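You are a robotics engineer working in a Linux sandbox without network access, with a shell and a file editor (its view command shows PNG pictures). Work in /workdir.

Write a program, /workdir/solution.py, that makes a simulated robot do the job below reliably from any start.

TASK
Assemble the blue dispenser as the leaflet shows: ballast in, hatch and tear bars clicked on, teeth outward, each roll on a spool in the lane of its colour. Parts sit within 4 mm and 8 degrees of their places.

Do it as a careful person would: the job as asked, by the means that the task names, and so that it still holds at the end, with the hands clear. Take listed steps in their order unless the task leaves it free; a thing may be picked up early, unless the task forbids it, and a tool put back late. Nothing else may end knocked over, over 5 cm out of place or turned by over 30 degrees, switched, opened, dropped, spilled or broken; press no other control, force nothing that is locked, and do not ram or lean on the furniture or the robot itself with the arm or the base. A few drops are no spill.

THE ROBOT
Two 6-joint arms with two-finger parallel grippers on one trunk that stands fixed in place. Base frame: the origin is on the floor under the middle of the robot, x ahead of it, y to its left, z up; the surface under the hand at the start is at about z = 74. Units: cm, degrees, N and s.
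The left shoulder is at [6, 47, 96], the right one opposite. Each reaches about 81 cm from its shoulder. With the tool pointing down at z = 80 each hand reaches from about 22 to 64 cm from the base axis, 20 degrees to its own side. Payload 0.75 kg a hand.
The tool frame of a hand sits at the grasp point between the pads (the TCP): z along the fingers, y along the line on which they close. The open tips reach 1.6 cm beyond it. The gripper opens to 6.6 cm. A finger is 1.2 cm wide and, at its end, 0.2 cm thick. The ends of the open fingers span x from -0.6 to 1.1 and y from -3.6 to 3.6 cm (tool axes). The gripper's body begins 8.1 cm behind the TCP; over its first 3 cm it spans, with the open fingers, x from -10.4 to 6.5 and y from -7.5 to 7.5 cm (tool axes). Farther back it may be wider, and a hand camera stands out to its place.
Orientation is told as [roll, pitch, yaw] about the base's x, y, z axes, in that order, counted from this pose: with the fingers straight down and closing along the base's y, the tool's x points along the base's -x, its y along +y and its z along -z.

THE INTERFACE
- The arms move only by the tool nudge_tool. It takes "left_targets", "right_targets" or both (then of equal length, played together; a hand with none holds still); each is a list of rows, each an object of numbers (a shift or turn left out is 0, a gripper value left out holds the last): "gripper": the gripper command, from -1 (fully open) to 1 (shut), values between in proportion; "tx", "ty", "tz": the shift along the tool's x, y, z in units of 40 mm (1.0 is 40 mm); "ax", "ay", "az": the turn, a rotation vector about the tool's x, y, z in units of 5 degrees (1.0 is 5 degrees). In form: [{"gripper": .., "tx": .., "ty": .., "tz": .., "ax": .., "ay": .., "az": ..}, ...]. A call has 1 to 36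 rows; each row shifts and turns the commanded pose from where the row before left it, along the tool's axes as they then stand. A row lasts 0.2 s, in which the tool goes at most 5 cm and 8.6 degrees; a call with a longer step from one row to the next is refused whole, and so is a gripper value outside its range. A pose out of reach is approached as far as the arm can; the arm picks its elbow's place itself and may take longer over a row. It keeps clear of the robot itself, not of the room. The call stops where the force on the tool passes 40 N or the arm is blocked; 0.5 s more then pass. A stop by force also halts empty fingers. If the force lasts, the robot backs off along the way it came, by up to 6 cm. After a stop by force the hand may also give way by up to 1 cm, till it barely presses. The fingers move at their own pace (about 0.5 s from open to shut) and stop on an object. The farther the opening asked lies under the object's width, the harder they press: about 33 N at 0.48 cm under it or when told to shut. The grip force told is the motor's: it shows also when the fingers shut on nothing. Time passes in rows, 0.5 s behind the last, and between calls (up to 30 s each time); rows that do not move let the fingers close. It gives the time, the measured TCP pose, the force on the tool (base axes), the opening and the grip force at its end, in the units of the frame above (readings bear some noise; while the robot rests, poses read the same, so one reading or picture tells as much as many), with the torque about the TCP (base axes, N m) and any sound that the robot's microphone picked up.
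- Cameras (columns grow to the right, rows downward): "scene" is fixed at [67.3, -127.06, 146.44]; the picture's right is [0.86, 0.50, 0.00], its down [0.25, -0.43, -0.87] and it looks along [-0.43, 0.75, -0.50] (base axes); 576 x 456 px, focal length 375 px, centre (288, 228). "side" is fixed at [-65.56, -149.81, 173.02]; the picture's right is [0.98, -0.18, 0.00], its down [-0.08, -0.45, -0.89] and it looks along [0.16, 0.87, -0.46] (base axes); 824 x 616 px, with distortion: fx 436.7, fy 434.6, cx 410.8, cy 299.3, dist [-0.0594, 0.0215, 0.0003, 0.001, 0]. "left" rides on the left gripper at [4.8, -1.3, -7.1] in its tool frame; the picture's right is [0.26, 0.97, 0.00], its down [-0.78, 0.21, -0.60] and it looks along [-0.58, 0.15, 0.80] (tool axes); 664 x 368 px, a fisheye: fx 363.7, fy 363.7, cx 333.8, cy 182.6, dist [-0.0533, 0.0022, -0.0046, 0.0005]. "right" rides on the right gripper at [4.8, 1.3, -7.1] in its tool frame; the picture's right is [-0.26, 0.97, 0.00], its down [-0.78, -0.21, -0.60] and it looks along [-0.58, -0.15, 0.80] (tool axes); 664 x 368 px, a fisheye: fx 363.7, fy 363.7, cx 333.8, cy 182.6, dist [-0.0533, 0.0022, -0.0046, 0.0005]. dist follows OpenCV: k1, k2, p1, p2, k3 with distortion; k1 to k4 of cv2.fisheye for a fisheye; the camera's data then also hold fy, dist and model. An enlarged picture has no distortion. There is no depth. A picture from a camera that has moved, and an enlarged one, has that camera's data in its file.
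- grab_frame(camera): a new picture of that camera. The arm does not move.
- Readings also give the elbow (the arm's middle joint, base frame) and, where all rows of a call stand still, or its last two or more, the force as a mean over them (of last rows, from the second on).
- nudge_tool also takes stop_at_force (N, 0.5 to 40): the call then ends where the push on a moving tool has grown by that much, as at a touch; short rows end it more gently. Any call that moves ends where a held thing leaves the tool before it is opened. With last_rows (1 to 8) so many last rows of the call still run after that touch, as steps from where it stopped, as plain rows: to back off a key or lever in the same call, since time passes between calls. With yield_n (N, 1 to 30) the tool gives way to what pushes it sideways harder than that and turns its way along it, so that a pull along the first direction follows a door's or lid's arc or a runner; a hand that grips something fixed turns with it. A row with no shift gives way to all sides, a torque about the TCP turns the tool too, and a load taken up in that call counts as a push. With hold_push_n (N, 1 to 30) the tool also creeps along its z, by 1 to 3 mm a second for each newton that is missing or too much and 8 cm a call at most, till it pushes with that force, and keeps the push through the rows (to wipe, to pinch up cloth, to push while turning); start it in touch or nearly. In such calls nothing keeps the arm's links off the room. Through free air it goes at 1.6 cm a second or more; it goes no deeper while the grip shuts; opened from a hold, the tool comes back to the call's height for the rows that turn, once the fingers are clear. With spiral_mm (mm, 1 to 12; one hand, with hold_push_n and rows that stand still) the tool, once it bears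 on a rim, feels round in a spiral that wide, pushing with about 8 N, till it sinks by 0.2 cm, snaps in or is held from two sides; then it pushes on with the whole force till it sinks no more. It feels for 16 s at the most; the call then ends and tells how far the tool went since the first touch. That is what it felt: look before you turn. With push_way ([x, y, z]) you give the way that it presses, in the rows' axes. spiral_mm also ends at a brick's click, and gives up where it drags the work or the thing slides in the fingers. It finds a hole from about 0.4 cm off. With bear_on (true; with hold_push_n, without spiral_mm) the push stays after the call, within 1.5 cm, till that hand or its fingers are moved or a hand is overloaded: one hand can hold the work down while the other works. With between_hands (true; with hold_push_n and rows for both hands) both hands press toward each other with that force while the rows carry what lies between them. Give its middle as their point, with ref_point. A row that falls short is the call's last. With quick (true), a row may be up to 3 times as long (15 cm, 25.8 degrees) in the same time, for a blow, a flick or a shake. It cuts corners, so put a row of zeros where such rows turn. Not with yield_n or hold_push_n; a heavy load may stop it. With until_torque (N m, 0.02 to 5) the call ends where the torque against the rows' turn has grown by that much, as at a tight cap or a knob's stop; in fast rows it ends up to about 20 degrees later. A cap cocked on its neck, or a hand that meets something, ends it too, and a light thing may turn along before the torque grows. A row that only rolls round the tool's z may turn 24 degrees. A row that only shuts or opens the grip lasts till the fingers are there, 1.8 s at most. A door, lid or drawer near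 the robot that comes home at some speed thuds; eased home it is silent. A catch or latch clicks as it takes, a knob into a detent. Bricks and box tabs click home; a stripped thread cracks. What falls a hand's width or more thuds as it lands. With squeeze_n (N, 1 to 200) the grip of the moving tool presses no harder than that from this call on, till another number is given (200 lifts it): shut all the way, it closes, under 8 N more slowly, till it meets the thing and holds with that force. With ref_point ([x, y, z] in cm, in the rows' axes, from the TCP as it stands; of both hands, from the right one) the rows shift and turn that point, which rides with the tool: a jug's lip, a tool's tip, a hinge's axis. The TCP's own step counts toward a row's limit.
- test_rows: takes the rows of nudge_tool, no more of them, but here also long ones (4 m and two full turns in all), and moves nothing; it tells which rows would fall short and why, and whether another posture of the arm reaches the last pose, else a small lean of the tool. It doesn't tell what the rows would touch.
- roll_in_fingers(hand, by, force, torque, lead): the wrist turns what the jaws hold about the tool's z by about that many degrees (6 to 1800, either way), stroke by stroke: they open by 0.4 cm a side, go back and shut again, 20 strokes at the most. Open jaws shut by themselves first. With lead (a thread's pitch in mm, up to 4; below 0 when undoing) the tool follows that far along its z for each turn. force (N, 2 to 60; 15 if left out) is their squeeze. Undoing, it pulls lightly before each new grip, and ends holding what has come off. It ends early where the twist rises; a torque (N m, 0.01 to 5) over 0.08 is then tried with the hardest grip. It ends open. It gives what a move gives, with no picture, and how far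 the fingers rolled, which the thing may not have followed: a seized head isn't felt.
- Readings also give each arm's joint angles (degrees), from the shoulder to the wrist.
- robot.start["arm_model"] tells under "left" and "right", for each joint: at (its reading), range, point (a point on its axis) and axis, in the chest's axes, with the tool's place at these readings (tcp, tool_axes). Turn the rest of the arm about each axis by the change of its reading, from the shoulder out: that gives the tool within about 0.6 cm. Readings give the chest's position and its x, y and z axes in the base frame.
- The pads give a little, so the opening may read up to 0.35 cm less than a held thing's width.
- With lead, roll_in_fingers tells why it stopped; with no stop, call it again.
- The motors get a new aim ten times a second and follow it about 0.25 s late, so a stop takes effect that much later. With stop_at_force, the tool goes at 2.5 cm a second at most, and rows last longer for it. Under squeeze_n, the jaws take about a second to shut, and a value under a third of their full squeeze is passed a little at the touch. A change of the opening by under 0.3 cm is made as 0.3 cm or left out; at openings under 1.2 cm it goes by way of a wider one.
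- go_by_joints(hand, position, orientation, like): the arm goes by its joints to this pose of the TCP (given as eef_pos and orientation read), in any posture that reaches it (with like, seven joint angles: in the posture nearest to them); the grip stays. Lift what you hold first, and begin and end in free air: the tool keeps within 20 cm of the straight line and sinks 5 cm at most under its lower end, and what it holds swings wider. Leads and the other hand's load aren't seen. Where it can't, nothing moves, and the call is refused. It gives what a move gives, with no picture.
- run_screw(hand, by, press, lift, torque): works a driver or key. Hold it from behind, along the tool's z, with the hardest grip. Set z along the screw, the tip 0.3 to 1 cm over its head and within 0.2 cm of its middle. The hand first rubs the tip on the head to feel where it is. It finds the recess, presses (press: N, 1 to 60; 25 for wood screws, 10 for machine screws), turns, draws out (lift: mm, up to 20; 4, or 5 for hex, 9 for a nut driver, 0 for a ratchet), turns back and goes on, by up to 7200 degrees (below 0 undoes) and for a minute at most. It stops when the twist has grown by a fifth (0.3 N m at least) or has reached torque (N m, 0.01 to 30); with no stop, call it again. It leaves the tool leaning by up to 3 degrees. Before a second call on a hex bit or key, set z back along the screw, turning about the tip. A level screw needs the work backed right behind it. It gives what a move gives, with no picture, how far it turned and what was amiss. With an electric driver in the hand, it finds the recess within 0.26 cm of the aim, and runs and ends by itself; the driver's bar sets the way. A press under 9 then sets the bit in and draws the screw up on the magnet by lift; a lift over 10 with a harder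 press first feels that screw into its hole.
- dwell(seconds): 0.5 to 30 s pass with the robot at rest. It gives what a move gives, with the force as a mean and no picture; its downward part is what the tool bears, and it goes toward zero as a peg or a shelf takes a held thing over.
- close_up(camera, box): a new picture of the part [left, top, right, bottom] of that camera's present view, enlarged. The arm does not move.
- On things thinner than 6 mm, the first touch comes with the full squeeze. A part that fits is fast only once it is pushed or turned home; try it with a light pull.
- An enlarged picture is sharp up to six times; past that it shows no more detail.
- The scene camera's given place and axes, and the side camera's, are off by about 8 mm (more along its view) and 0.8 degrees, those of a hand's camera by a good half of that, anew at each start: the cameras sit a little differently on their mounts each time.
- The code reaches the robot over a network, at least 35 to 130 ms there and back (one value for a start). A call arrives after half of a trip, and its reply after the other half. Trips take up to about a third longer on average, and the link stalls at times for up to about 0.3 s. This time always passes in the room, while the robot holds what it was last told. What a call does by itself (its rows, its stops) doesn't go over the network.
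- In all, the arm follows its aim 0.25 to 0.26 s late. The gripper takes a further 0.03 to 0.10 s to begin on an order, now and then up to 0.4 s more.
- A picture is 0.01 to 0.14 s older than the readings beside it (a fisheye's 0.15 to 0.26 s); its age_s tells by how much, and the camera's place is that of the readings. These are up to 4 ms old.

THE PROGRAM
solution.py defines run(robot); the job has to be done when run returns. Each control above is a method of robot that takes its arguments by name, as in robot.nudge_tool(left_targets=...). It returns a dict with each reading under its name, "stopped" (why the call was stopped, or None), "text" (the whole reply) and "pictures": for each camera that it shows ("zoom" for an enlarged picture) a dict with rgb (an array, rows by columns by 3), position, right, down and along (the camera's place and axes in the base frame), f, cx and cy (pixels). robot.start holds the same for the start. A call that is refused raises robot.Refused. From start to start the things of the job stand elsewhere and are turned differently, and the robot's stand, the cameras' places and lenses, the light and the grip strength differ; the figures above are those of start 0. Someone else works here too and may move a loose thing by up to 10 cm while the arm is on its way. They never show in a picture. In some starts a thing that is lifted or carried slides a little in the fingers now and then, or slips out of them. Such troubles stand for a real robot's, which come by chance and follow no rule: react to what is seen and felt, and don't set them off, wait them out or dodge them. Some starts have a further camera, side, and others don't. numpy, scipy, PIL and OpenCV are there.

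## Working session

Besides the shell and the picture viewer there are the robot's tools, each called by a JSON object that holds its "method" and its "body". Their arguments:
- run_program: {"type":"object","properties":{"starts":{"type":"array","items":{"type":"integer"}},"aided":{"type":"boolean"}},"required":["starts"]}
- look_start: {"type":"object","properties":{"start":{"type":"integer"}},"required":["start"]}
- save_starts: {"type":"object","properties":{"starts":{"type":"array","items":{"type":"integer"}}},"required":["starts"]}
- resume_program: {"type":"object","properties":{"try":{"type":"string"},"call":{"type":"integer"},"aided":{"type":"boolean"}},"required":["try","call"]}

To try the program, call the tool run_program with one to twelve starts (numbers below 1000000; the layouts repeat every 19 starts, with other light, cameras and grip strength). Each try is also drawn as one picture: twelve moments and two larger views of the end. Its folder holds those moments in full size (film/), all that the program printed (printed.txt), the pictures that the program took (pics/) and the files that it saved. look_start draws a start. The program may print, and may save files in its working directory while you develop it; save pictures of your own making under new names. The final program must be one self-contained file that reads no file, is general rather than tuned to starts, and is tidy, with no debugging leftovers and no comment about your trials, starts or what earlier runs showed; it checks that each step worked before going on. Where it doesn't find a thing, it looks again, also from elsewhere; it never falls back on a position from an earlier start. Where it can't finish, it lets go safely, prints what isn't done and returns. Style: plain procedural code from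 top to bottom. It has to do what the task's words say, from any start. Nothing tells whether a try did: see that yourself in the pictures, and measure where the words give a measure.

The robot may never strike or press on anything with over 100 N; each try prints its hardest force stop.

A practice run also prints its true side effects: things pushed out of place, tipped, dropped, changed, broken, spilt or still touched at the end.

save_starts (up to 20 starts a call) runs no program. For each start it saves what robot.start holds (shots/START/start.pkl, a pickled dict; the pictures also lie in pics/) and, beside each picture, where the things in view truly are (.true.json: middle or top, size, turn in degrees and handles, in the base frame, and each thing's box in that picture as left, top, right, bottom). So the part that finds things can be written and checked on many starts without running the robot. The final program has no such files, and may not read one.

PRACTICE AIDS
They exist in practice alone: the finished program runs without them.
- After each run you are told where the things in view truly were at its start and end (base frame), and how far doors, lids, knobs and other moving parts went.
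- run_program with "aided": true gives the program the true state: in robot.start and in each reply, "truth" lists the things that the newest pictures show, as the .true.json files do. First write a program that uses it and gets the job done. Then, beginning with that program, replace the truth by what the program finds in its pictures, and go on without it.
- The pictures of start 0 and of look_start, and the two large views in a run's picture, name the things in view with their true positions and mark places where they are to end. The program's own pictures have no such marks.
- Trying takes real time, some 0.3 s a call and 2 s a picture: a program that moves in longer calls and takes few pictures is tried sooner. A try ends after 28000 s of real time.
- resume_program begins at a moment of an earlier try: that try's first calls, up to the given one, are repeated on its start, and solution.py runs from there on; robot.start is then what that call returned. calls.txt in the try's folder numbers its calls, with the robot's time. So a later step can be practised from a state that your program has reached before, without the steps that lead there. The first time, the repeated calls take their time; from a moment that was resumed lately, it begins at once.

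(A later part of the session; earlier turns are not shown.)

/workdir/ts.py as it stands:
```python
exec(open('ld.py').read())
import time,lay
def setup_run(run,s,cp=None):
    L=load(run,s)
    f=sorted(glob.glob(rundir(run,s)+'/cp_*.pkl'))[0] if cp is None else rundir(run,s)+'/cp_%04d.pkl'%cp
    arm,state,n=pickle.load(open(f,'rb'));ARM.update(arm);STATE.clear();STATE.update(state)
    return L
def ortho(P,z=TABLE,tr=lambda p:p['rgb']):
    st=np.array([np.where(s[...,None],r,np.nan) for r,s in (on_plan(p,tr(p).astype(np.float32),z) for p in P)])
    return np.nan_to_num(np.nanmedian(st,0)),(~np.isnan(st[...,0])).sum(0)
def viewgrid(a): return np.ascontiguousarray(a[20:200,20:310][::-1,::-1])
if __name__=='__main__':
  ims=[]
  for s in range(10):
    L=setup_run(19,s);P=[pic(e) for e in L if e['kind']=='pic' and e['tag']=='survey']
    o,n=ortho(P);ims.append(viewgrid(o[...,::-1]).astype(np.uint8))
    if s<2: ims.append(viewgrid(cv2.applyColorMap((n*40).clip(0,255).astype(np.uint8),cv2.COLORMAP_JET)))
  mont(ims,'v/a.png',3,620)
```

```bash
cd /workdir && cat src/c_room.py src/d_calib.py src/e_look.py
```

```text
# ---------------------------------------------------------------- what stands on the table, and ways round it

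CELL, CORNER, GRID = 0.5, np.array([0.0, -95.0]), (230, 360)
PLAN = CORNER + CELL * np.moveaxis(np.indices(GRID), 0, -1)     # the place of each cell
BULK = {"body": [(8.9, -10.75, -2.3, 3.8), (7.5, -10.75, -8.0, 8.2), (8.9, -2.4, -0.7, 6.8), (8.9, -0.7, 9.0, 9.2),
                 (8.9, 9.0, 10.75, 7.4)],
        "ballast": [(4.9, -1.4, 1.4, 2.1)], "hatch": [(5.4, -1.9, 1.9, 1.8)], "bar": [(1.7, -1.0, 1.0, 1.1)],
        "board": [(3.6, -14.0, 14.0, 1.2)]}
ROUND = {"roll": (5.4, 1.5), "spool": (3.75, 1.5), "reel": (5.4, 1.5)}


def lattice(x0, x1, y0, y1, z0, z1, step=2.0):
    sides = [np.linspace(a, b, 1 + int(np.ceil((b - a) / step))) for a, b in ((x0, x1), (y0, y1), (z0, z1))]
    return [p for p in itertools.product(*sides) if any(v in (side[0], side[-1]) for v, side in zip(p, sides))]


GRIPPER = np.array(lattice(-2.2, 2.4, -7.2, 7.2, -10.2, -7.8) + lattice(3.5, 6.4, -2.6, 2.6, -9.2, -6.6)
                   + lattice(-10.5, -5, -2.2, 2.2, -13.3, -8.9) + lattice(-2.6, 2.6, -2.4, 2.4, -21, -11, 2.6))


def cells(points):
    return np.clip(np.round((np.asarray(points)[..., :2] - CORNER) / CELL).astype(int), 0, np.array(GRID) - 1)


def hulls(thing):
    """Corner points of the blocks that a thing fills, in its own frame."""
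    if thing["kind"] in ROUND:
        drums = [ROUND[thing["kind"]]] + [(0.4, 2.2)] * (thing["kind"] != "roll")
        return [circle(radius, -half, 16) + circle(radius, half, 16) for radius, half in drums]
    return [box(-half, half, y0, y1, 0, top) for half, y0, y1, top in BULK[thing["kind"]]]


def where(thing):
    return tool(thing["hand"]) @ thing["in_hand"] if thing.get("hand") else thing["T"]


def outline(thing):
    return np.vstack([apply(where(thing), corners) for corners in hulls(thing)])


def known(*kinds):
    return [thing for thing in STATE["things"] if thing["kind"] in kinds]


def standing(*without):
    """The things that no hand holds, but for these."""
    return [thing for thing in STATE["things"] if not thing.get("hand") and not any(thing is other for other in without)]


def footprint(points):
    return cv2.fillConvexPoly(np.zeros(GRID, np.uint8), cv2.convexHull(cells(points)[:, ::-1].astype(np.int32)), 1) > 0


def widened(image, margin):
    size = 2 * int(round(margin / CELL)) + 1
    return cv2.dilate(image.astype(np.float32), cv2.getStructuringElement(cv2.MORPH_ELLIPSE, (size, size))).astype(image.dtype)


def heights(margin, things=None):
    """How high the room is filled over each cell of the table, widened by a margin."""
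    result = STATE["clutter"]
    for thing in standing() if things is None else things:
        for corners in hulls(thing):
            points = apply(thing["T"], corners)
            result = np.maximum(result, footprint(points) * points[:, 2].max())
    return widened(result, margin)


def hand_points(opening, load=None):
    """Points over the gripper, the fingers and a held thing, in the tool frame."""
    corners = np.array(fingers(opening, 1.0)).reshape(2, 2, 4, 3)
    rims = np.concatenate([corners, (corners[:, :, [0, 1]] + corners[:, :, [2, 3]]) / 2], axis=2)
    points = [GRIPPER] + [(rims[:, 0] + back * (rims[:, 1] - rims[:, 0])).reshape(-1, 3)
                          for back in (0, 0.4, 0.8, 1.3, 1.9, 2.6, 3.4, 4.2, 5, 6, 7, 8)]
    if load is not None:
        points += [apply(load["in_hand"], corners) for corners in hulls(load)]
    return np.vstack(points)


def arm_points(hand, q, points):
    """The hand's points in the room, and those of the forearm's underside."""
    offset = ARM[hand]["calibration"][0]
    T, places = forward(hand, q + offset)[:2]
    forearm = np.linspace(places[2], places[4], 8)
    return np.vstack([apply(T, points), forearm - (0, 0, 4), forearm + (0, 0, 2)])


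def headroom(points, ground):
    return (points[:, 2] - ground[tuple(cells(points).T)]).min()


def route(hand, start, goal, opening):
    """Joint readings from start to goal that keep clear of the room and the other arm, or None."""
    own = hand_points(opening, ARM[hand]["holds"])
    other = ARM[OTHER[hand]]
    neighbour = cKDTree(arm_points(OTHER[hand], other["q"], hand_points(other["opening"], other["holds"])))
    ground = heights(2.0)

    def room(q):
        points = arm_points(hand, q, own)
        return min(headroom(points, ground), neighbour.query(points, distance_upper_bound=9)[0].min() - 2)

    def rising(q):
        """The way straight up from q until the hand is over everything near it."""
        T, path = true_pose(hand, q), [q]
        while headroom(arm_points(hand, path[-1], own), ground) < 2.5 and len(path) < 12 \
                and strain(hand, lifted(T, len(path))) < np.inf:
            path.append(joints_for(hand, lifted(T, len(path))))
        return path

    def raised(q, height):
        T = true_pose(hand, q)
        inward = np.r_[(SHOULDER[hand] - T[:3, 3])[:2], 0]
        options = [pose(inward / norm(inward) * pull + (0, 0, height)) @ T for pull in (0, 1, 2, 3.5, 6, 9)]
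        return next((joints_for(hand, option) for option in options if strain(hand, option) < np.inf), q)

    leaving, arriving = rising(start), rising(goal)[::-1]
    start, goal = leaving[-1], arriving[0]
    first, last = room(start) - 0.3, room(goal) - 0.3
    ways = [[]] + [[raised(start, up), raised(goal, over)] for up, over in ((3, 3), (7, 7), (12, 4), (4, 12), (13, 13), (19, 19))]
    for lean, height in itertools.product(((0, 80), (-20, 95), (10, 60)), (6, 12)):
        ways.append([raised(start, height)] + [np.r_[q[0], lean, q[3], 90, q[5]] for q in (start, goal)] + [raised(goal, height)])
    for aside in STATE["random"].normal(size=(150, 2, 6)) * np.linspace(6, 24, 150)[:, None, None]:
        ways.append(list((aside + (start, goal)).clip(JOINT_MIN + 8, JOINT_MAX - 8)))
    best = (-1.5, None)
    for way in ways:
        stops = [start] + way + [goal]
        path = [q for a, b in zip(stops, stops[1:]) for q in joint_line(hand, a, b)]
        spares = (room(q) - min(3.5, first + np.abs(q - start).max() / 8, last + np.abs(q - goal).max() / 8) for q in path)
        spares = list(itertools.takewhile(lambda spare: spare > best[0] + 0.3, spares))
        if len(spares) == len(path):
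            best = (min(spares), leaving[1:] + path + arriving)
        if best[0] > -0.4:
            break
    return best[1]


def travel(hand, T, opening=None):
    """Brings the fingers to T through free air."""
    arm, goal = ARM[hand], joints_for(hand, T)
    for _ in range(3):
        path = route(hand, arm["q"], goal, max(arm["opening"], opening or 0))
        if path is None:
            raise Trouble("there is no free way for the %s arm" % hand)
        far = np.abs(path[-1] - path[max(0, len(path) - 5)]) > 1
        if not follow(hand, path, opening):
            arm["command"] = np.where(far, arm["q"] + SAG + arm["side"] * SLACK / 2, arm["command"])
            return
    raise Trouble("the %s arm is held up on its way" % hand)


def park(hand):
    T = pose((29, np.sign(SHOULDER[hand][1]) * 42, 98), DOWN)
    if gap(tool(hand), T)[0] > 5:
        travel(hand, T)


# ---------------------------------------------------------------- the hand cameras and the joints' offsets

FLEX = np.array([0, 0, 0, 0.5, 0.35, 0])     # degrees per N m of gravity torque
FREE = (5, 5, 5, 10, 10, 10)


def wake_up(robot):
    """Reads the start and finds each camera's place on its hand from the fingers in its picture."""
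    STATE.clear()
    STATE.update(robot=robot, things=[], sightings=[], snapped=False, random=np.random.default_rng(0), tabletop=np.zeros(GRID, bool),
                 clutter=TABLE + np.where(PLAN[..., 0] < 60, 10.0, 27.0))
    for hand in HANDS:
        ARM[hand] = dict(calibration=np.array([np.zeros(6), FLEX, np.zeros(6)]), holds=None)
    take_readings(robot.start)
    for hand in HANDS:
        arm, lens = ARM[hand], robot.start["pictures"][hand]
        arm["command"], arm["side"] = arm["q"].copy(), np.zeros(6)
        camera = pose(lens["position"], np.array([lens["right"], lens["down"], lens["along"]]).T)
        arm["mount"] = from_six(to_six(inv(read_pose(robot.start, hand)) @ camera))
        arm["lens"] = dict(lens, rgb=lens["rgb"][..., :0])
        find_fingers(hand, lens)


def find_fingers(hand, lens):
    arm = ARM[hand]
    picture = dict(prepared(hand, lens), screens=[])
    model = shape(fingers(arm["opening"], 3.6), step=0.08)
    model = thinned(model, model["points"][:, 2] > -1.9)
    guesses = [pose((0, 0, depth), turn("z", roll)) @ inv(arm["mount"])
               for depth in np.arange(-1.8, 1.9, 0.3) for roll in np.arange(-1.8, 1.9, 0.6)]
    quality, T = best_fit(fit(model, picture, T, (5, 5, 5, 0.25, 0.25, 0.25)) for T in search(model, picture, guesses, 60, 2)[:20])
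    if quality > 0.5:
        arm["mount"] = inv(T)


def sight_body(picture, guesses):
    """Looks for the body near these poses of the room and notes the sighting; gives its pose in the room, or None."""
    camera = true_pose(picture["hand"], picture["q"]) @ ARM[picture["hand"]]["mount"]
    leans = from_six(np.array(list(itertools.product([0], [0], (3.5, 5, 6.5), range(-8, 9, 4), range(-8, 9, 4), (-3, 0, 3)))))
    for upright in search(MODELS["body"], picture, inv(camera) @ np.array(guesses), 130, 5)[:4]:
        for T in [upright] + search(MODELS["body"], picture, upright @ leans @ pose((0, 0, -5)), 30, 4)[:3]:
            for reaches in ((16, 14, 10, 10), (10, 7, 7, 5, 5, 3, 3)):
                quality, T = fit(MODELS["body"], picture, T, FREE, reaches)
            if quality > 0.68:
                STATE["sightings"].append((picture["hand"], picture["q"], T))
                return camera @ T
    return None


def calibrate(body):
    """Fits both arms' joint offsets and the body's place to all sightings of the body."""
    prior = np.array([np.zeros(6), FLEX, np.zeros(6)])
    spread = np.array([[1.5, 0.5, 0.5, 4, 2.5, 4], [0, 0.02, 0.08, 0.25, 0.2, 0], [0.05, 0.05, 0.08, 0.2, 0.2, 0]])

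    def unpack(x):
        return body["T"] @ flat(*x[:3], z=0), dict(zip(HANDS, prior + spread * x[3:].reshape(2, 3, 6)))

    def misses(x):
        place, calibration = unpack(x)
        rows = [to_six(inv(true_pose(hand, q, calibration[hand])) @ place @ inv(ARM[hand]["mount"] @ T))
                for hand, q, T in STATE["sightings"]]
        return np.r_[np.ravel(np.array(rows) / [0.04, 0.04, 0.04, 0.12, 0.12, 0.12]), x[3:]]

    result = least_squares(misses, np.zeros(39), max_nfev=5)
    result = least_squares(misses, result.x, loss="cauchy", f_scale=3, max_nfev=6)
    body["T"], calibration = unpack(result.x)
    for hand in HANDS:
        ARM[hand]["calibration"] = calibration[hand]


def on_plan(picture, image, height):
    """An image as it lies over the table's cells at that height, and which cells it shows."""
    points = apply(inv(picture["camera"]), np.dstack([PLAN, np.full(GRID, height)]).reshape(-1, 3))
    at = project(picture, points).astype(np.float32).reshape(*GRID, 2)
    return cv2.remap(image, at[..., 0], at[..., 1], cv2.INTER_LINEAR), in_sight(picture, points).reshape(GRID)


def viewpoints(hand, point, distance, slant=0, fuss=1.0):
    """Yields tool poses from which the hand's camera has a free view of a point, the easiest first."""
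    arm, ground = ARM[hand], heights(2.5)
    angles = STATE["random"].uniform((-180, 0, -180), (180, 60, 180), (4000, 3))
    axes = Rotation.from_euler("ZYZ", angles, degrees=True).as_matrix() @ DOWN
    rays = axes @ arm["mount"][:3, :3] @ (0, -0.15, 0.99)
    poses = pose(np.asarray(point) - distance * rays - axes @ arm["mount"][:3, 3], axes)
    effort = np.nan_to_num(norm(backward(hand, poses) - arm["q"], axis=1)) / 120
    costs = strain(hand, poses) + fuss * (effort + ((np.degrees(np.arccos(-rays[:, 2].clip(-1, 1))) - slant) / 12) ** 2)
    own, walls = hand_points(arm["opening"], arm["holds"]), heights(0.0)
    for i in np.argsort(costs)[:np.sum(costs < 25)]:
        line = point - np.linspace(0.4, 1, 12)[:, None] * distance * rays[i]
        if headroom(apply(poses[i], own), ground) > 3.5 and headroom(line, walls) > 0:
            yield poses[i]


def go_and_see(hand, point, distance, slant=0):
    """Points the hand's camera at a point; tells whether it could."""
    park(OTHER[hand])
    for T in itertools.islice(viewpoints(hand, point, distance, slant), 12):
        if route(hand, ARM[hand]["q"], joints_for(hand, T), ARM[hand]["opening"]):
            travel(hand, T)
            return True
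    return False


def find_body():
    """Looks over the table for a large blue thing, then closely for its turn."""
    for x, y in ((48, -4), (50, -26), (48, 16), (38, -12), (62, -12), (62, 8), (48, -42)):
        hand = "right" if y < 0 else "left"
        if not go_and_see(hand, (x, y, TABLE), 42):
            continue
        picture = wide_view(hand)
        rgb, shown = on_plan(picture, picture["rgb"].astype(np.float32), TABLE + 5)
        blue = ndimage.gaussian_filter(shown * (rgb[..., 2] > 1.4 * rgb[..., 0] + 8).astype(float), 6 / CELL)
        middle = np.r_[PLAN[np.unravel_index(blue.argmax(), GRID)], TABLE + 4]
        if blue.max() > 0.3 and go_and_see(hand, middle, 32, 20):
            picture = close_view(hand, middle + box(-13, 13, -13, 13, -4, 4))
            T = sight_body(picture, [flat(*middle[:2], yaw) for yaw in range(0, 360, 4)])
            if T is not None:
                return dict(kind="body", T=flat(*apply(T, (0, 0, 4))[:2], heading(T[:3, 0]), TABLE + 0.13))
    raise Trouble("the dispenser was not found")


def learn_arms(body):
    """Sights the body from unlike postures of both arms, and fits the joints' offsets to what was seen."""
    pictures = []
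    for hand in HANDS:
        park(OTHER[hand])
        middle = apply(body["T"], (0, 0, 4))
        poses = [T for far in (23, 27, 31) for T in itertools.islice(viewpoints(hand, middle, far, 25, 0.1), 120)]
        joints = backward(hand, np.array(poses)) / (8, 15, 20, 25, 12, 50)
        chosen = [0]
        while len(chosen) < 7:
            chosen.append(norm(joints[:, None] - joints[chosen], axis=2).min(1).argmax())
        for i in sorted(chosen, key=lambda i: joints[i, 5]):
            if route(hand, ARM[hand]["q"], joints_for(hand, poses[i]), OPEN):
                travel(hand, poses[i])
                pictures.append(close_view(hand, outline(body)))
    for turns in (range(-12, 13, 3), range(-21, 22, 3), range(-4, 5, 2)):
        guesses = [body["T"] @ flat(0, 0, yaw, z) for yaw in turns for z in (-1, 1)]
        pictures = [picture for picture in pictures if sight_body(picture, guesses) is None]
        calibrate(body)
    if min(sum(sighting[0] == hand for sighting in STATE["sightings"]) for hand in HANDS) < 4:
        raise Trouble("the dispenser could not be seen well enough")


# ---------------------------------------------------------------- close looks at known things

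ON_TOP = np.array([0.5, 0.5, 0.12, 0.4, 0.4, 5])     # how far a thing may be from where it is expected
UNSETTLED = np.array([0.3, 0.3, 0.3, 4, 4, 4])
IN_HAND = np.array([0.3, 0.06, 0.3, 2, 6, 2])        # this one in the axes of the fingertips
SURE = 0.45                                          # the least share of matching edges in a fit that can be trusted


def screened(picture, things):
    """The picture, knowing that these things hide what lies behind them."""
    screens = [(inv(where(thing)) @ picture["camera"], MODELS[thing["kind"]]["planes"]) for thing in things]
    return dict(picture, screens=picture["screens"] + screens)


def among_others(picture, thing):
    """The picture, knowing what may stand before a thing."""
    line = np.linspace(picture["camera"][:3, 3], where(thing)[:3, 3], 8)
    return screened(picture, [other for other in STATE["things"] if other is not thing and other["kind"] != "board"
                              and norm(line - where(other)[:3, 3], axis=1).min() < 16])


def refine(kind, T, picture, spread, frame=None):
    """Fits a thing that may have gone from T by about spread, along and about the axes of a frame.
    Returns the match and its pose."""
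    model, to_camera = MODELS[kind], inv(picture["camera"])
    T, frame = to_camera @ T, to_camera @ (pose(T[:3, 3]) if frame is None else frame)
    reaches = (12, 9, 7, 5, 4, 3, 4) if picture["f"] / norm(T[:3, 3]) > 20 else (4, 3, 3, 2)
    starts = [*explore(model, picture, T, spread, frame)[:5:2], np.zeros(6)]
    fits = [fit(model, picture, T, spread, reaches, frame, six) for six in starts]
    quality, found = max(fits, key=lambda pair: pair[0] - 0.012 * norm(to_six(inv(frame) @ pair[1] @ inv(T) @ frame) / spread) ** 2)
    return quality, picture["camera"] @ found


def move(thing, T):
    """Notes a standing thing's new place; the parts that sit in the body go with it."""
    thing["T"] = T if thing.get("fallen") else slid(thing["T"], T)
    for part in STATE["things"] if thing["kind"] == "body" else ():
        if "seat" in part:
            part["T"] = thing["T"] @ part["seat"]


def see_standing(thing, picture):
    """The pose of a standing thing as this picture shows it."""
    kind, picture, spread = thing["kind"], among_others(picture, thing), UNSETTLED if thing.get("fallen") else ON_TOP
    guesses = [thing["T"]] + [turned(thing["T"], 180)] * (kind == "bar" and not thing.get("fallen"))
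    fits = [refine(kind, T, picture, spread) for T in guesses]
    if best_fit(fits)[0] < SURE + 0.2:
        fits += [refine(kind, T, picture, spread * (2.5, 2.5, 1, 1, 1, 2.5)) for T in guesses]
    quality, T = best_fit(fits)
    if quality < SURE:
        if kind != "body":
            forget(thing)
        raise Trouble("the %s is not where it was" % kind)
    move(thing, T)
    return T


def squared(thing):
    """How a held thing lies in the tool frame when the pads bear flat on it."""
    T, hold = thing["in_hand"], thing["hold"]
    line = T[:3, hold["axis"]]
    T = pose(TIP, Rotation.align_vectors([(0, np.sign(line[1]), 0)], [line])[0].as_matrix()) @ pose(-TIP) @ T
    return pose((0, -apply(T, hold["point"])[1], 0)) @ T


def held_shape(thing):
    return "pinched " * (thing["kind"] in ("roll", "reel") and thing["hold"]["axis"] == 1) + thing["kind"]


def see_held(thing, picture=None):
    """Measures how a thing lies in the fingers, between which it may have slid or swung."""
    hand, kind = thing["hand"], held_shape(thing)
    picture, tips = among_others(picture or close_view(hand, outline(thing)), thing), tool(hand) @ pose(TIP)
    fits = [refine(kind, where(thing), picture, UNSETTLED, tips)] if thing["hold"]["rough"] else []
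    thing["in_hand"] = squared(thing)
    fits.append(refine(kind, where(thing), picture, IN_HAND, tips))
    for swing in (0, 20, -20, 45, -45, 70, -70):
        if best_fit(fits)[0] < SURE + (0.2 if abs(swing) < 30 else 0):
            T = tips @ pose(axes=turn("y", swing)) @ inv(tips) @ where(thing)
            fits.append(refine(kind, T, picture, 2 * IN_HAND, tips))
    quality, T = best_fit(fits)
    if quality < SURE - 0.1:
        raise Trouble("the %s cannot be made out in the fingers" % kind)
    thing["in_hand"] = inv(tool(hand)) @ T
```

```bash
cd /workdir && cat src/f_survey.py src/g_plan.py
```

```text
# ---------------------------------------------------------------- finding things on the table

FINE, LEVELS, FIELD = 0.2, np.arange(0, 4.6, 0.5), np.array([330, 500])
WANTED = {"roll": 3, "spool": 3, "board": 1, "hatch": 1, "ballast": 1, "bar": 3}
RESTS = {"roll": [pose((0, 0, 1.5))], "spool": [pose((0, 0, 2.2)), pose((0, 0, 2.7))], "board": [pose()],
         "hatch": [pose()], "ballast": [pose()], "bar": [pose()]}


def take_survey(places, distance=40):
    pictures = []
    for hand in HANDS[::-1]:
        for x, y in places:
            if (y > 0) == (hand == "left") and go_and_see(hand, (x, y, TABLE), distance):
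                pictures.append(wide_view(hand))
    return pictures


def whole_table():
    rows = [[(x, known("body")[0]["T"][1, 3] + y) for x in (34, 51, 68)] for y in (32, 15, -4, -22, -40)]
    return [place for i, row in enumerate(rows) for place in row[::(-1) ** i]]


def bare_table(pictures):
    """For each cell, the share of the pictures that show the table's own warm colour there."""
    near = norm(PLAN - known("body")[0]["T"][:2, 3], axis=2) < 32
    votes, views = np.zeros(GRID), np.zeros(GRID)
    for hand in {picture["hand"] for picture in pictures}:
        plans = [on_plan(picture, np.log(picture["rgb"] + np.float32(8)), TABLE) for picture in pictures if picture["hand"] == hand]
        sample = np.vstack([colours[shown & near] for colours, shown in plans])
        usual = ARM[hand].setdefault("table", np.median(sample[sample[:, 0] - sample[:, 2] > 0.05], axis=0))
        for colours, shown in plans:
            red, green, blue = np.moveaxis(colours, 2, 0)
            least = np.where((usual[0] > np.log(235)) & (red > np.log(260)), 0.03, 0.6 * (usual[0] - usual[2]))
            votes += shown * ((red - blue > least) & (np.abs(2 * green - red - blue) < 0.35) & (red > usual[0] - 0.55))
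            views += shown
    return votes / np.maximum(views, 1)


def map_clutter(bare):
    """Takes what is neither bare table nor a known thing for a heap that rises from its rim."""
    table = widened(~widened(bare < 0.3, 2), 2)
    within = np.maximum.accumulate(table, axis=0) & np.maximum.accumulate(table[:, ::-1], axis=1)[:, ::-1]
    things = np.any([footprint(outline(thing)) for thing in standing()], axis=0)
    odd = ndimage.binary_opening(bare < np.select([widened(things, 1.5), widened(things, 7)], [0, 0.3], 0.65))
    behind = np.maximum.accumulate(~widened(~(odd & within), 2.5), axis=0)
    unknown = odd & (within | behind) & (PLAN[..., 0] > 33) | (PLAN[..., 0] > 88)
    heap = ndimage.distance_transform_edt(~widened(~widened(unknown, 2.5), 2.5)) * CELL
    STATE["clutter"] = TABLE + np.where(PLAN[..., 0] < 18.5, 9.5, np.minimum(2.5 * (heap > 0) + 1.5 * heap, 27))
    patches = ndimage.label(ndimage.binary_opening(bare > 0.8, iterations=2) | widened(things, 2))[0]
    top = ndimage.binary_fill_holes(patches == patches[tuple(cells(known("body")[0]["T"][:3, 3]))])
    STATE["tabletop"] |= ~widened(~top, 2.5) | footprint(np.vstack([outline(thing) for thing in standing()]))


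def edge_volume(pictures, corner):
    """Edges that the pictures agree on, at each height over the table; an edge's angle is twice its normal's."""
    coarse = corner + FINE * (np.moveaxis(np.indices(FIELD // 5), 0, -1) * 5 + 2)
    edges, views = np.zeros((len(LEVELS), *FIELD), np.complex64), np.zeros((len(LEVELS), *FIELD), np.float32)
    for picture, (i, level) in itertools.product(pictures, enumerate(LEVELS)):
        points = apply(inv(picture["camera"]), np.c_[coarse.reshape(-1, 2), np.full(coarse[..., 0].size, TABLE + level)])
        shown = ndimage.binary_erosion(in_sight(picture, points).reshape(FIELD // 5)).repeat(5, 0).repeat(5, 1)
        at = cv2.resize(project(picture, points).astype(np.float32).reshape(coarse.shape), None, fx=5, fy=5)
        image = cv2.remap(picture["smooth"], at, None, cv2.INTER_LINEAR)
        slope = np.sum(np.square(cv2.Sobel(image, cv2.CV_32F, 0, 1) + 1j * cv2.Sobel(image, cv2.CV_32F, 1, 0)), axis=2)
        edges[i] += shown * slope / (np.abs(slope) + 12)
        views[i] += shown
    return ndimage.gaussian_filter(edges / np.maximum(views, 2), (0, 0.8, 0.8))


def likely_places(kind, edges, corner, count, bonus):
    """The poses at which a kind of thing best fits the edges, each with its score."""
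    model = MODELS[kind].get("from_afar", MODELS[kind])
    step = 360 if kind in ROUND else min(40 / norm(model["points"], axis=1).max(), 15)
    padded = np.pad(edges, ((0, 0), (80, 80), (80, 80)))
    in_hole = np.zeros(FIELD + 160)
    for spool in known("spool", "reel") if kind == "board" else ():
        cv2.circle(in_hole, np.round((spool["T"][:2, 3] - corner) / FINE + 80).astype(int)[::-1].tolist(), 2, 0.1, -1)
    poses, best, which = [], np.zeros(FIELD), np.zeros(FIELD, int)
    for rest in RESTS[kind]:
        seen = thinned(model, ~hidden(model["planes"], model["points"], apply(inv(rest), (0, 0, 60))))
        seen = thinned(seen, np.random.default_rng(0).permutation(len(seen["points"]))[:120])
        for yaw in np.arange(0, 360 if kind == "bar" else 180, step):
            T = flat(0, 0, yaw, 0) @ rest
            points, ways = apply(T, seen["points"]), seen["ways"] @ T[:3, :3].T
            spots = np.round(points[:, [2, 0, 1]] / (0.5, FINE, FINE) + (0, 80, 80)).astype(int).clip(0, (len(LEVELS) - 1, 160, 160))
            normals = (-np.square(ways[:, 0] - 1j * ways[:, 1]) / len(ways)).astype(np.complex64)
            score = sum(padded[i, u:u + FIELD[0], v:v + FIELD[1]] * normal for (i, u, v), normal in zip(spots, normals)).real + bonus
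            for u, v in np.round(np.outer(HOLES, T[:2, 1]) / FINE + 80).astype(int):
                score += in_hole[u:u + FIELD[0], v:v + FIELD[1]]
            best, which = np.maximum(best, score), np.where(score > best, len(poses), which)
            poses.append(T)
    peaks = np.argwhere((best == ndimage.maximum_filter(best, 15)) & (best > 0.1))
    peaks = peaks[np.argsort(-best[tuple(peaks.T)])[:count]]
    return [(best[tuple(peak)], flat(*(corner + FINE * peak), 0) @ poses[which[tuple(peak)]]) for peak in peaks]


def best_views(thing, pictures):
    """The pictures that show most of a thing, the nearest first."""
    shares = [in_sight(picture, apply(inv(picture["camera"]), outline(thing))).mean() for picture in pictures]
    ranks = [norm(picture["camera"][:3, 3] - thing["T"][:3, 3]) - 100 * share for picture, share in zip(pictures, shares)]
    return [pictures[i] for i in np.argsort(ranks)[:3] if shares[i] >= 0.5]


def colour_at(points, pictures):
    """Red and blue against green at points of the room."""
    samples = []
    for picture in pictures:
        local = apply(inv(picture["camera"]), points)
        pixels = project(picture, local)[in_sight(picture, local)].round().astype(int)
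        samples.append(np.log(picture["rgb"][pixels[:, 1], pixels[:, 0]] + 8.0))
    red, green, blue = np.median(np.vstack(samples), axis=0)
    return np.array([red - green, blue - green])


def read_lane_colours(pictures):
    body = known("body")[0]
    pictures = [screened(picture, [body]) for picture in pictures]
    STATE["lane colours"] = [colour_at(apply(body["T"], [(x + along, -2.82, 3.85) for along in np.linspace(-1, 1, 9)]), pictures)
                             for x in LANES]


def recognise(pictures, bare):
    """Adds the things that the job needs and that are not known yet, as far as the pictures show them."""
    corner = np.array([18, known("body")[0]["T"][1, 3] - 54])
    edges = edge_volume(pictures, corner)
    field = tuple(np.moveaxis(cells(corner + FINE * np.moveaxis(np.indices(FIELD), 0, -1)), -1, 0))
    for kind, count in WANTED.items():
        count -= len(known(kind, "reel") if kind in ROUND else known(kind))
        if count == 0:
            continue
        others = [thing for thing in standing() if thing["kind"] != "board" and not (kind == "spool" and thing["kind"] == "roll")]
        taken = widened(np.any([footprint(outline(thing)) for thing in others], axis=0), 0.5)
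        blank = taken if kind in ROUND else taken | widened(~widened(bare > 0.3, 3.5), 4)
        islands = (ndimage.gaussian_filter(bare, 4) - ndimage.gaussian_filter(bare, 1)) * ~blank * (kind == "bar") / 3
        views = [screened(picture, others) for picture in pictures]
        found = []
        for score, T in likely_places(kind, edges * ~blank[field], corner, count + 3, islands[field]):
            thing = dict(kind=kind, T=T)
            fits = [refine(kind, T, picture, ON_TOP) for picture in best_views(thing, views)]
            if fits:
                move(thing, best_fit(fits)[1])
                own = footprint(outline(thing))
                ring = widened(own, 2) & ~widened(own, 1) & ~taken
                apart = 0.5 if kind in ("roll", "board") else (np.sum(bare[ring] > 0.3) + 1) / (ring.sum() + 2) - np.mean(bare[own] > 0.3)
                found.append((score + np.mean([quality for quality, _ in fits]) + apart / 2, len(found), thing))
        for score, _, thing in sorted(found, reverse=True):
            if count and score > (1.0 if kind == "board" else 1.15) and all(norm(thing["T"][:2, 3] - other["T"][:2, 3]) > 2.5 for other in known(kind)):
                if kind == "roll":
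                    thing["colour"] = colour_at(apply(thing["T"], circle(4.75, 1.5)), best_views(thing, views))
                STATE["things"].append(thing)
                count -= 1


def holes():
    return [board["T"] @ pose((0, y, 2.7)) for board in known("board") for y in HOLES]


def in_hole(spool):
    return any(norm(hole[:2, 3] - spool["T"][:2, 3]) < 1.5 for hole in holes())


def take_stock(pictures):
    """Brings the list of things and the map of the table up to date."""
    if "lane colours" not in STATE:
        read_lane_colours(pictures)
    for thing in standing():
        if thing["kind"] != "body" and "seat" not in thing:
            fits = [refine(thing["kind"], thing["T"], among_others(picture, thing), ON_TOP)[0] for picture in best_views(thing, pictures)]
            if max(fits, default=1) < SURE:
                forget(thing)
    bare = bare_table(pictures)
    recognise(pictures, bare)
    map_clutter(bare)
    for spool in known("spool"):
        spool["T"][2, 3] = TABLE + (2.7 if in_hole(spool) else 2.2)


# ---------------------------------------------------------------- choosing grasps

TILTS = (0, 14, -14, 26, -26, 36, -36, 44, -44, 50, -50)
# Where the fingertips go, the axis along which they close, the width there, the opening to come with, a cost.
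PINCHES = {"ballast": [((0, 0, 1.4), 1, 1.15, 2.4, 0), ((0, 0, 1.35), 0, 4.95, OPEN, 5)],
           "hatch": [((0, 0, 0.92), 1, 1.15, 3.0, 0), ((0, 0, 0.92), 0, 4.25, 6.0, 5)],
           "bar": [((0, 0, 0.3), 0, 3.35, 5.0, 0), ((0, -0.3, 0.35), 1, 2.0, 3.8, 20)],
           "spool": [((0, 0, 0.5), 1, 1.6, 3.2, 0)],
           "roll": [((0, 4.615, 0.4), 1, 1.5, 3.4, 0)], "reel": [((0, 4.355, 0.42), 1, 1.9, 3.4, 0)]}
FINGERTIPS = ((0, 0, 0), 1, 0, 0, 0)
ROUGH_PINCHES = {"ballast": [((x, 0, 0.6), *across, 0) for x in (-3.7, 3.7) for across in ((1, 2.75, 4.6), (2, 1.15, 2.8))]
                 + [((0, 0, 1.65), 1, 1.15, 3.0, 0), ((0, 0, 1.65), 0, 4.95, OPEN, 0)],
                 "hatch": [((x, 0, 0.55), 1, 3.7, 5.4, 0) for x in (-4.2, 4.2)] + [((x, 0, 0.37), 2, 0.7, 2.2, 0) for x in (-3.8, 3.8)]
                 + [((0, 0, 1.25), 1, 1.15, 3.0, 0), ((0, 0, 1.25), 0, 4.25, 6.0, 0)],
                 "bar": [((0, 0, 0.55), 0, 3.35, 4.5, 0), ((0, -0.25, 0.6), 1, 2.0, 3.4, 0), ((0, 0, 0.55), 2, 1.1, 2.6, 0)],
                 "spool": [((0, 0, 0.85), 1, 1.6, 3.2, 0), ((0, 2.9, 0), 2, 3.0, 5.0, 0)],
                 "roll": [((0, 4.615, 0.7), 1, 1.5, 3.4, 0), ((0, 4.3, 0), 2, 3.0, 5.0, 0)],
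                 "reel": [((0, 4.355, 0.75), 1, 2.0, 3.4, 0), ((0, 3.3, 0), 2, 3.0, 5.4, 0)]}


def grasp(pinch, tip, axes, cost, out, rough=False):
    """A way to hold a thing, in the thing's frame: G is the tool's pose, out the way by which it comes and goes."""
    return dict(zip(("point", "axis", "width", "opening"), pinch), G=pose(tip - axes @ TIP, axes), cost=pinch[4] + cost,
                out=np.array(out), rough=rough)


def backed(hold, distance):
    return pose(distance * hold["out"]) @ hold["G"]


def grasps_from_above(kind):
    """Grasps for a thing that stands upright; each may lean about the line on which the fingers close."""
    result = []
    for pinch, tilt, flip in itertools.product(PINCHES[kind], TILTS, (0, 180)):
        axes = turn("z", 90 * (pinch[1] == 0) + flip) @ DOWN @ turn("y", tilt)
        tip = pinch[0] + np.r_[0.55 * (kind in ("roll", "reel")) * axes[:2, 2], 0.5 * abs(axes[2, 0])]
        hard_to_measure = kind == "bar" and 0 < tilt < 45
        result.append(grasp(pinch, tip, axes, (tilt / 25) ** 2 + 2 * hard_to_measure, (0, 0, 1)))
    return result


def pokes():
    """Ways to bring the shut fingertips down on the origin."""
    leans = [turn("z", yaw) @ DOWN @ turn("y", tilt) for yaw in range(0, 360, 20) for tilt in TILTS]
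    return [grasp(FINGERTIPS, (0, 0, 0.5 * abs(axes[2, 0])), axes, 10 * axes[2, 0] ** 2, (0, 0, 1)) for axes in leans]


def grasps_across_faces():
    """Grasps over both faces of a roll and the rim of its spool."""
    pinch = ((0, 3.15, 0), 2, 3.0, OPEN, 0)
    leans = [(turn("z", skew) @ turn("x", 90) @ turn("z", flip), (skew / 10) ** 2) for skew in (0, 12, -12, 24, -24) for flip in (0, 180)]
    return [grasp(pinch, pinch[0], axes, cost, -axes[:, 2]) for axes, cost in leans]


def rough_grasps(thing):
    """Grasps, some of them askew, that only serve to fetch a thing that has fallen over or lies in a tight place."""
    lying, result = thing["T"][:3, :3], []
    samples = STATE["random"].uniform((-1, -1, -52, -0.4), (1, 1, 52, 0.7), (1200, 4))
    for pinch, (skew, slant, tilt, depth), flip in itertools.product(ROUGH_PINCHES[thing["kind"]], samples, (0, 180)):
        line, skew, slant = lying[:, pinch[1]], skew * (16 if pinch[1] == 0 else 32), 24 * slant * abs(slant)
        rise = np.degrees(np.arcsin(line[2].clip(-1, 1))) + slant
        overlap = 0.55 + depth + np.radians(0.3 * abs(tilt) - 0.5 * pinch[2] * abs(slant))
        if abs(rise) < 50 and overlap > 0.35:
            level = lying.T @ turn("z", heading(line) - 90 + skew) @ turn("x", rise)
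            axes = level @ turn("z", flip) @ DOWN @ turn("y", tilt)
            cost = (tilt / 25) ** 2 + (skew / 12) ** 2 + (slant / 6) ** 2 + ((1.1 - overlap) / 0.25) ** 2
            result.append(grasp(pinch, pinch[0] - depth * level[:, 2], axes, cost, level[:, 2], True))
    return result


def alike(kind, T):
    """The poses in which a thing looks the same as at T."""
    angles = range(0, 360, 10) if kind in ROUND else (0,) if kind == "bar" else (0, 180)
    return np.array([T @ flat(0, 0, angle, 0) for angle in angles])


def distances(thing, points):
    """How near each point comes to a thing's solids; below zero inside."""
    local = apply(inv(thing["T"]), points)
    corners = np.vstack(hulls(thing))
    near = np.all((local > corners.min(0) - 2) & (local < corners.max(0) + 2), axis=1)
    result = np.full(len(points), 2.0)
    if near.any():
        result[near] = np.min([(local[near] @ own[:, :3].T + own[:, 3]).max(1) for own in MODELS[thing["kind"]]["planes"]], axis=0)
    return result


def crowding(T, opening, things, ground):
    """How tight the room is round a hand at T; infinite where it would touch something."""
    own = hand_points(opening)
    points, margin = apply(T, own), 0.07 * (TIP[2] - own[:, 2])
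    if headroom(points - np.outer(margin, (0, 0, 1)), ground) < 0.2:
        return np.inf
    room = min([1.0] + [(distances(thing, points) - margin).min() for thing in things])
    return np.inf if room < 0.08 else 0.3 / room - 0.3


def effort(hand, poses):
    """The strain of coming down to these poses from above."""
    return np.maximum(strain(hand, poses), strain(hand, lifted(poses, 4.5)))


def options_for(holds, poses, things, extra=None, hands=HANDS):
    """For each hand and grasp that works at one of a thing's poses: (cost, hand, grasp, the index of the pose)."""
    ground, result = heights(0.5, ()), []
    for hand, hold in itertools.product(hands, holds):
        opening = hold["opening"] if extra is None else min(OPEN, hold["width"] + extra)
        costs, best = effort(hand, poses @ hold["G"]) + hold["cost"] / 2, (np.inf,)
        for i in np.argsort(costs):
            if costs[i] >= best[0]:
                break
            cost = costs[i] + crowding(poses[i] @ hold["G"], opening, things, ground)
            best = (cost, hand, hold, i) if cost < best[0] else best
        result += [best] * (len(best) > 1)
    return sorted(result, key=lambda option: option[0])


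def free_spots(thing):
    """Poses in which a thing can be put down on the table, by place and turn."""
    free = STATE["tabletop"] & (heights(1.5, standing(thing)) <= TABLE)
    places = PLAN[::4, ::4][free[::4, ::4]]
    turns = np.array([flat(0, 0, yaw) @ RESTS[thing["kind"]][0] for yaw in range(0, 360, 15)])
    spots = pose(np.c_[places, np.zeros(len(places))])[:, None] @ turns
    corners = np.array(hulls(thing)[0])
    rim = np.vstack([(corners + np.roll(corners, shift, axis=0)) / 2 for shift in (0, 4)] + [corners / 2])
    points = np.moveaxis(spots[..., :2, :3] @ rim.T + spots[..., :2, 3:], -2, -1)
    return spots, free[tuple(np.moveaxis(cells(points), -1, 0))].all(-1)


def stopover(thing, picks, places):
    """Where to put a thing down between one of the picks and one of the grasps that can place it."""
    spots, free = free_spots(thing)
    things, ground, drop = standing(thing), heights(0.5, ()), 0.8 if thing.get("hand") else 0.2
    first, second = (np.array([np.where(free, cost + hold["cost"] / 2 + effort(hand, spots @ hold["G"]), np.inf)
                               for cost, hand, hold, _ in options]) for options in (picks, places))
    then = np.broadcast_to(second.min(0).argmin(1)[:, None] if thing["kind"] in ROUND else np.arange(free.shape[1]), free.shape)
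    near = widened(heights(0, things) > TABLE, 8)[tuple(cells(spots[:, 0, :2, 3]).T)]
    totals = first.min(0) + np.take_along_axis(second.min(0), then, 1) + 2 * near[:, None]
    totals += 0.03 * norm(spots[..., :2, 3] - (32, 0), axis=-1)
    best = (np.inf, None, None)
    for i, j in zip(*np.unravel_index(np.argsort(totals, axis=None)[:600], totals.shape)):
        if totals[i, j] >= best[0]:
            break
        pick, place = picks[first[:, i, j].argmin()], places[second[:, i, then[i, j]].argmin()]
        cost = totals[i, j] + crowding(lifted(spots[i, j] @ pick[2]["G"], drop), pick[2]["opening"], things, ground) \
            + crowding(spots[i, then[i, j]] @ place[2]["G"], place[2]["opening"], things, ground)
        best = (cost, pick, spots[i, j]) if cost < best[0] else best
    return best


def held_grasp(thing):
    """The grasp in which a thing is held, as last measured."""
    return dict(thing["hold"], G=inv(thing["in_hand"]), cost=0)


def either_way_up(T):
    return np.vstack([alike("roll", T), alike("roll", T @ pose(axes=turn("y", 180)))])


def partners(kind, given, offers):
    """Which of the offered (cost, grasp) leave room for a hand that holds on: (cost, turn of the thing, grasp)."""
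    leaving = cKDTree(np.vstack([apply(backed(given, back), hand_points(opening))
                                 for back, opening in ((0, given["width"]), (0, given["opening"]), (2, given["opening"]))]))
    result = []
    for cost, hold in offers:
        own = hand_points(hold["opening"])
        for spin in either_way_up(np.eye(4)) if kind in ROUND else alike(kind, np.eye(4)):
            room = min((leaving.query(apply(spin @ backed(hold, back), own), distance_upper_bound=6)[0] + 0.15 * own[:, 2]).min()
                       for back in (0, 3, 6))
            if room > (1.0 if kind == "bar" else 1.4):
                result.append((cost + hold["cost"] / 2 + 2 / room, spin, hold))
    return result


def meeting(thing, pick, offers):
    """Where the other hand can take a thing over, in one of the offered (cost, grasp). Returns a cost and
    the thing's pose there, the turn of the thing to which the grasp applies, and the grasp."""
    _, giver, given, _ = pick
    options, ground, reel = partners(thing["kind"], given, offers), heights(2.0), thing["kind"] == "reel"
    if not options:
        return np.inf, None
    angles = STATE["random"].uniform((-180, 90 * reel, -180), (180, 180 - 90 * reel, 180), (30000, 3))
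    poses = pose(STATE["random"].uniform((26, -20, 82), (52, 20, 104), (30000, 3)),
                 Rotation.from_euler("ZYZ", angles, degrees=True).as_matrix())

    def awkward(hand, hold, at):
        cost = np.maximum(*(strain(hand, at @ backed(hold, back)) for back in (0, 6)))
        return cost + (reel and hold["axis"] == 2) * (np.arccos(at[..., 2, 1].clip(-1, 1)) / 0.6) ** 2

    def in_free_air(hand, T, points):
        return headroom(arm_points(hand, joints_for(hand, T), points), ground) > 3

    laden, empty = hand_points(OPEN, dict(thing, in_hand=inv(given["G"]))), hand_points(OPEN)
    off_table = widened(~STATE["tabletop"], 4)[tuple(cells(poses[:, :3, 3]).T)]
    giving = awkward(giver, given, poses) + (poses[:, 2, 3] - 82) / 6 + (poses[:, 1, 3] / 12) ** 2 + 4 * off_table
    best = [i for i in np.argsort(giving)[:1200] if giving[i] < np.inf and in_free_air(giver, poses[i] @ given["G"], laden)]
    totals = np.array([cost + giving[best] + awkward(OTHER[giver], hold, poses[best] @ spin) for cost, spin, hold in options])
    for i, j in zip(*np.unravel_index(np.argsort(totals, axis=None)[:1000], totals.shape)) if best else ():
        T, (_, spin, hold) = poses[best[j]], options[i]
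        if totals[i, j] < np.inf and in_free_air(OTHER[giver], T @ spin @ hold["G"], empty):
            return totals[i, j], (T, spin, hold)
    return np.inf, None


def cheapest(ways):
    return min(ways, key=lambda way: way[0], default=(np.inf, None, None, None))


def unlike(picks, count):
    """So many of the picks, the best first, that differ in their hand, pinch or lean."""
    result = []
    for pick in picks:
        if all(pick[1] != other[1] or np.any(np.array(gap(pick[2]["G"], other[2]["G"])) > (2, 30)) for other in result):
            result.append(pick)
    return result[:count]


def detours(thing, picks, holds, places, stuck):
    """Ways from the picks to a grasp that can place the thing, by way of the table or of the other hand.
    For a thing that is stuck, any spot will do where it can be taken properly."""
    ways, proper = [], [(45, hand, hold, None) for hand in HANDS for hold in holds[:18]] * stuck
    if picks and thing["kind"] != "reel":
        cost, pick, spot = stopover(thing, picks[:20] + unlike(picks[20:], 20), places + proper)
        ways.append((cost + 8, pick, "put down", spot))
    for count, pick in enumerate(unlike(picks, 70)):
        if count >= 12 and cheapest(ways)[0] < 50:
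            break
        direct = [(place[0], place[2]) for place in places if place[1] != pick[1]]
        for toll, offers in ((10, direct[:12]), (26 + places[0][0], [(0, hold) for hold in holds if hold["cost"] % 5 < 2.2])):
            toll += pick[0] + (0 if thing["kind"] in ("roll", "reel") else 20)
            if toll + 3 < cheapest(ways)[0]:
                cost, detail = meeting(thing, pick, offers)
                ways.append((toll + cost, pick, "pass", detail))
    return ways


def plan(thing, goals, extra, things):
    """A cost, the pick to begin with, and what to do once the thing is held: ("place", the index of a goal),
    ("put down", a spot on the table) or ("pass", a meeting with the other hand)."""
    kind, upright = thing["kind"], grasps_from_above(thing["kind"])
    holds = grasps_across_faces() if kind == "reel" else upright
    places = options_for(holds, goals, things, extra)
    if not places:
        raise Trouble("no hand reaches the place of the %s" % kind)
    if thing.get("hand"):
        hold = held_grasp(thing)
        picks = [(0, thing["hand"], hold, None)]
        usable = [] if hold["rough"] or (kind == "reel" and hold["axis"] != 2) else [hold]
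        ways = [(place[0] - 8, picks[0], "place", place[3]) for place in options_for(usable, goals, things, extra, [thing["hand"]])]
    else:
        poses = alike(kind, thing["T"])
        picks = options_for(upright, poses, things) if thing["T"][2, 2] > 0.85 else []
        ways = [(pick[0] + place[0], pick, "place", place[3]) for pick in picks for place in places
                if pick[1] == place[1] and pick[2] is place[2]]
    stuck = all(pick[2]["rough"] for pick in picks)
    if cheapest(ways)[0] > 14:
        ways += detours(thing, picks, holds, places, stuck)
    if cheapest(ways)[0] > 60 and not thing.get("hand"):
        ways += detours(thing, options_for(rough_grasps(thing), poses, things + [thing]), holds, places, stuck)
    return cheapest(ways)
```

```bash
cd /workdir && cat th.py | head -60; cat fake.py; cat tr.sh; cat ts5.py; cat off2.py; ls; ls -d */ | tail -30
```

```text
exec(open('ts.py').read().split("if __name__")[0])
KN=(('body', 'body'), ('weight', 'ballast'), ('hatch', 'hatch'), ('tear', 'bar'), ('board', 'board'), ('roll', 'roll'), ('axle', 'spool'))
def truths(s):
    o=[]
    for t in lay.truth(s%19):
        k=[b for a,b in KN if a in t['name'] and 'bundle' not in t['name']]
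        if k: o.append((k[0],np.array(t['centre']),t['yaw'],t['name']))
    return o
# dry run of single functions with a perfect stand-in robot, to catch slips of the pen
exec(open('th.py').read())
def setup(run,s,cp):
    L=setup_run(run,s,cp)
    for h in HANDS:
        if ARM[h]['lens']['rgb'] is None: ARM[h]['lens']['rgb']=np.zeros((368,664,0))
    return L
def nudge(hand,rows,**o):
    a=ARM[hand];a['q']=a['command'].copy()
    if 'gripper' in rows[0]: a['opening']=(1-rows[0]['gripper'])*3.3
    if o: print('   nudge',o)
def follow(hand,path,opening=None,**o):
    ARM[hand]['q']=ARM[hand]['command']=np.array(path[-1]);print('  go',hand,tool(hand)[:3,3],tool(hand)[:3,2],len(path))
    if opening is not None: ARM[hand]['opening']=opening
def settle(*a,**k): return 0
def close_view(*a,**k): return None
def see_held(*a,**k): pass
def see_standing(t,p): return t['T']
#!/bin/bash
# tr.sh RUN START FROM TO
f=$(ls -d runs/$(printf %03d $1)_start$2)/trace.txt
grep -v ">>  stops so far" $f | sed 's/ | stops so far.*//; s/ (1 calls)//; s/ (0 calls)//; s/  */ /g' | awk -v a=${3:-0} -v b=${4:-99999} '$1>=a && $1<=b' | cut -c1-170
exec(open('th.py').read())
for s in map(int,sys.argv[2:]):
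    L=setup_run(sys.argv[1],s);P=[pic(e) for e in L if e['kind']=='pic' and str(e['tag']).strip() in('survey','take_survey')][:15];TR=truths(s%19);STATE['things']=STATE['things'][:1]
    STATE['clutter']=STATE['clutter']*1.;STATE['tabletop']=np.zeros(GRID,bool);t0=time.time();take_stock(P)
    err=[(t['kind'],min(norm(d[1][:2]-t['T'][:2,3]) for d in TR if d[0]==t['kind'])) for t in STATE['things'][1:]]
    print(s,'%.0fs'%(time.time()-t0),len(STATE['things']),'worst %s %.1f'%max(err,key=lambda e:e[1]),flush=True)
exec(open('th.py').read())
def setup(s):
    STATE.clear();STATE.update(things=[],random=np.random.default_rng(0))
    for h in HANDS: ARM[h]=dict(calibration=np.array([np.zeros(6),FLEX,np.zeros(6)]),holds=None,opening=6.6,q=np.array([0,0,90,0,90,0.]))
    seen=[]
    for k,c,yaw,name in truths(s):
        z=c[2] if k in ROUND else 74.13 if k=='body' else 74
        t=dict(kind=k,T=flat(c[0],c[1],yaw,z),name=name)
        if k=='bar': t['T']=t['T']@pose((0,.3,0))
        if k=='roll': t['lane']=['cream','purple','red'].index(name.split()[0])
        STATE['things'].append(t)
    STATE['clutter']=TABLE+np.where(PLAN[...,0]<18.5,9.5,0.)
    STATE['tabletop']=footprint(np.vstack([outline(t) for t in standing()]))
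def tl(o): return '%s%d/%d%s'%(o[1][0],round(np.degrees(np.arccos(min(1,abs(o[2]['G'][2,2]))))),round(o[2]['width']*10),'!'*o[2]['rough'])
def sim(t,goals,things,extra):
    out=[]
    for _ in range(8):
        try:
            c,pick,act,arg=plan(t,goals,extra,standing(t))
            if c==np.inf: raise Trouble('inf')
        except Trouble as e: t['hand']=None;return ' '.join(out)+' NONE %s'%e
        if not t.get('hand'):
            out.append('%s(%.0f)'%(tl(pick),pick[0]));t.update(hand=pick[1],hold=pick[2],in_hand=inv(pick[2]['G']));continue
        if act=='place':
            T=goals[arg]@inv(t['in_hand']);out.append('=%.0f/%.0f'%(np.degrees(np.arccos(-T[2,2])),effort(t['hand'],T)));t['T']=goals[arg];t['hand']=None;return ' '.join(out)
        if act=='put down': t['T']=arg;t['hand']=None;out.append('>[%d,%d]'%tuple(arg[:2,3]))
        else:
            t0=time.time()
            try: T,spin,hold=arg
            except Trouble as e: t['hand']=None;return ' '.join(out)+' NOMEET'
            g=t['hand'];o=OTHER[g]
            out.append('pass[%d,%d,%d top%.0f s%.0f,%.0f]'%(*T[:3,3],np.degrees(np.arccos((T@spin)[2,1])),strain(g,T@inv(t['in_hand'])),strain(o,T@spin@hold['G'])))
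            t.update(hand=o,hold=hold,in_hand=inv(hold['G']))
    t['hand']=None
    return ' '.join(out)+' LOOP'
if __name__=='__main__':
  for s in map(int,sys.argv[1:]):
    t0=time.time();setup(s);body=known('body')[0];B=body['T'];o=[]
    t=known('ballast')[0];o.append('W '+sim(t,alike('ballast',B@pose((0,-5.36,2.3))),standing(t),.4));t['T']=B@pose((0,-5.36,1.05))
    t=known('hatch')[0];o.append('H '+sim(t,alike('hatch',B@pose((0,-5.36,3.34))),standing(t),1.0))
    left=list(LANES)
    for t in sorted(known('bar'),key=lambda t:t['T'][0,3]):
        G=np.array([B@pose((x,-9.525,6.99)) for x in left]);o.append('B '+sim(t,G,standing(t),.8));left.pop(int(norm(G[:,:3,3]-t['T'][:3,3],axis=1).argmin()))
    board=known('board')[0]
    for t in sorted(known('roll'),key=lambda t:t['lane']):
        S=[x for x in known('spool') if x['T'][2,3]>76.5]
        if not S:
            sp=known('spool')[0];G=np.vstack([alike('spool',board['T']@pose((0,y,2.7))) for y in HOLES]);o.append('S '+sim(sp,G,standing(sp),1));S=[sp]
        G=np.vstack([alike('roll',lifted(x['T'],1.3)) for x in S]);o.append('\n    R '+sim(t,G,standing(t),1.5))
        sp=min(S,key=lambda x:norm(x['T'][:2,3]-t['T'][:2,3]));STATE['things']=standing(sp);t['kind']='reel';t['T']=sp['T']
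        G=either_way_up(B@pose((LANES[t['lane']],3.77,6.92),turn('y',90)));o.append('L '+sim(t,G,standing(t),1.0))
    print(s,'%.0fs'%(time.time()-t0),' | '.join(o),flush=True)
build.sh
chk.py
ck.py
cp.py
dev.py
e1.txt
e2.txt
exp.py
fake.py
lay.py
lay2.py
ld.py
lg.py
mkcp.py
mont.py
o1.txt
o2.txt
off1.py
off2.py
old
pfit.py
pics
pv.py
pw.py
runs
shots
solution.py
src
start0
sub.py
t.py
t3.py
t5.py
t6.py
t7.py
t8.py
t9.py
tc.py
tf.py
th.py
tr.sh
ts.py
ts2.py
ts3.py
ts4.py
ts5.py
v
x.py
x3.py
x4.py
x6.py
xa.py
old/
pics/
runs/
shots/
src/
start0/
v/
```

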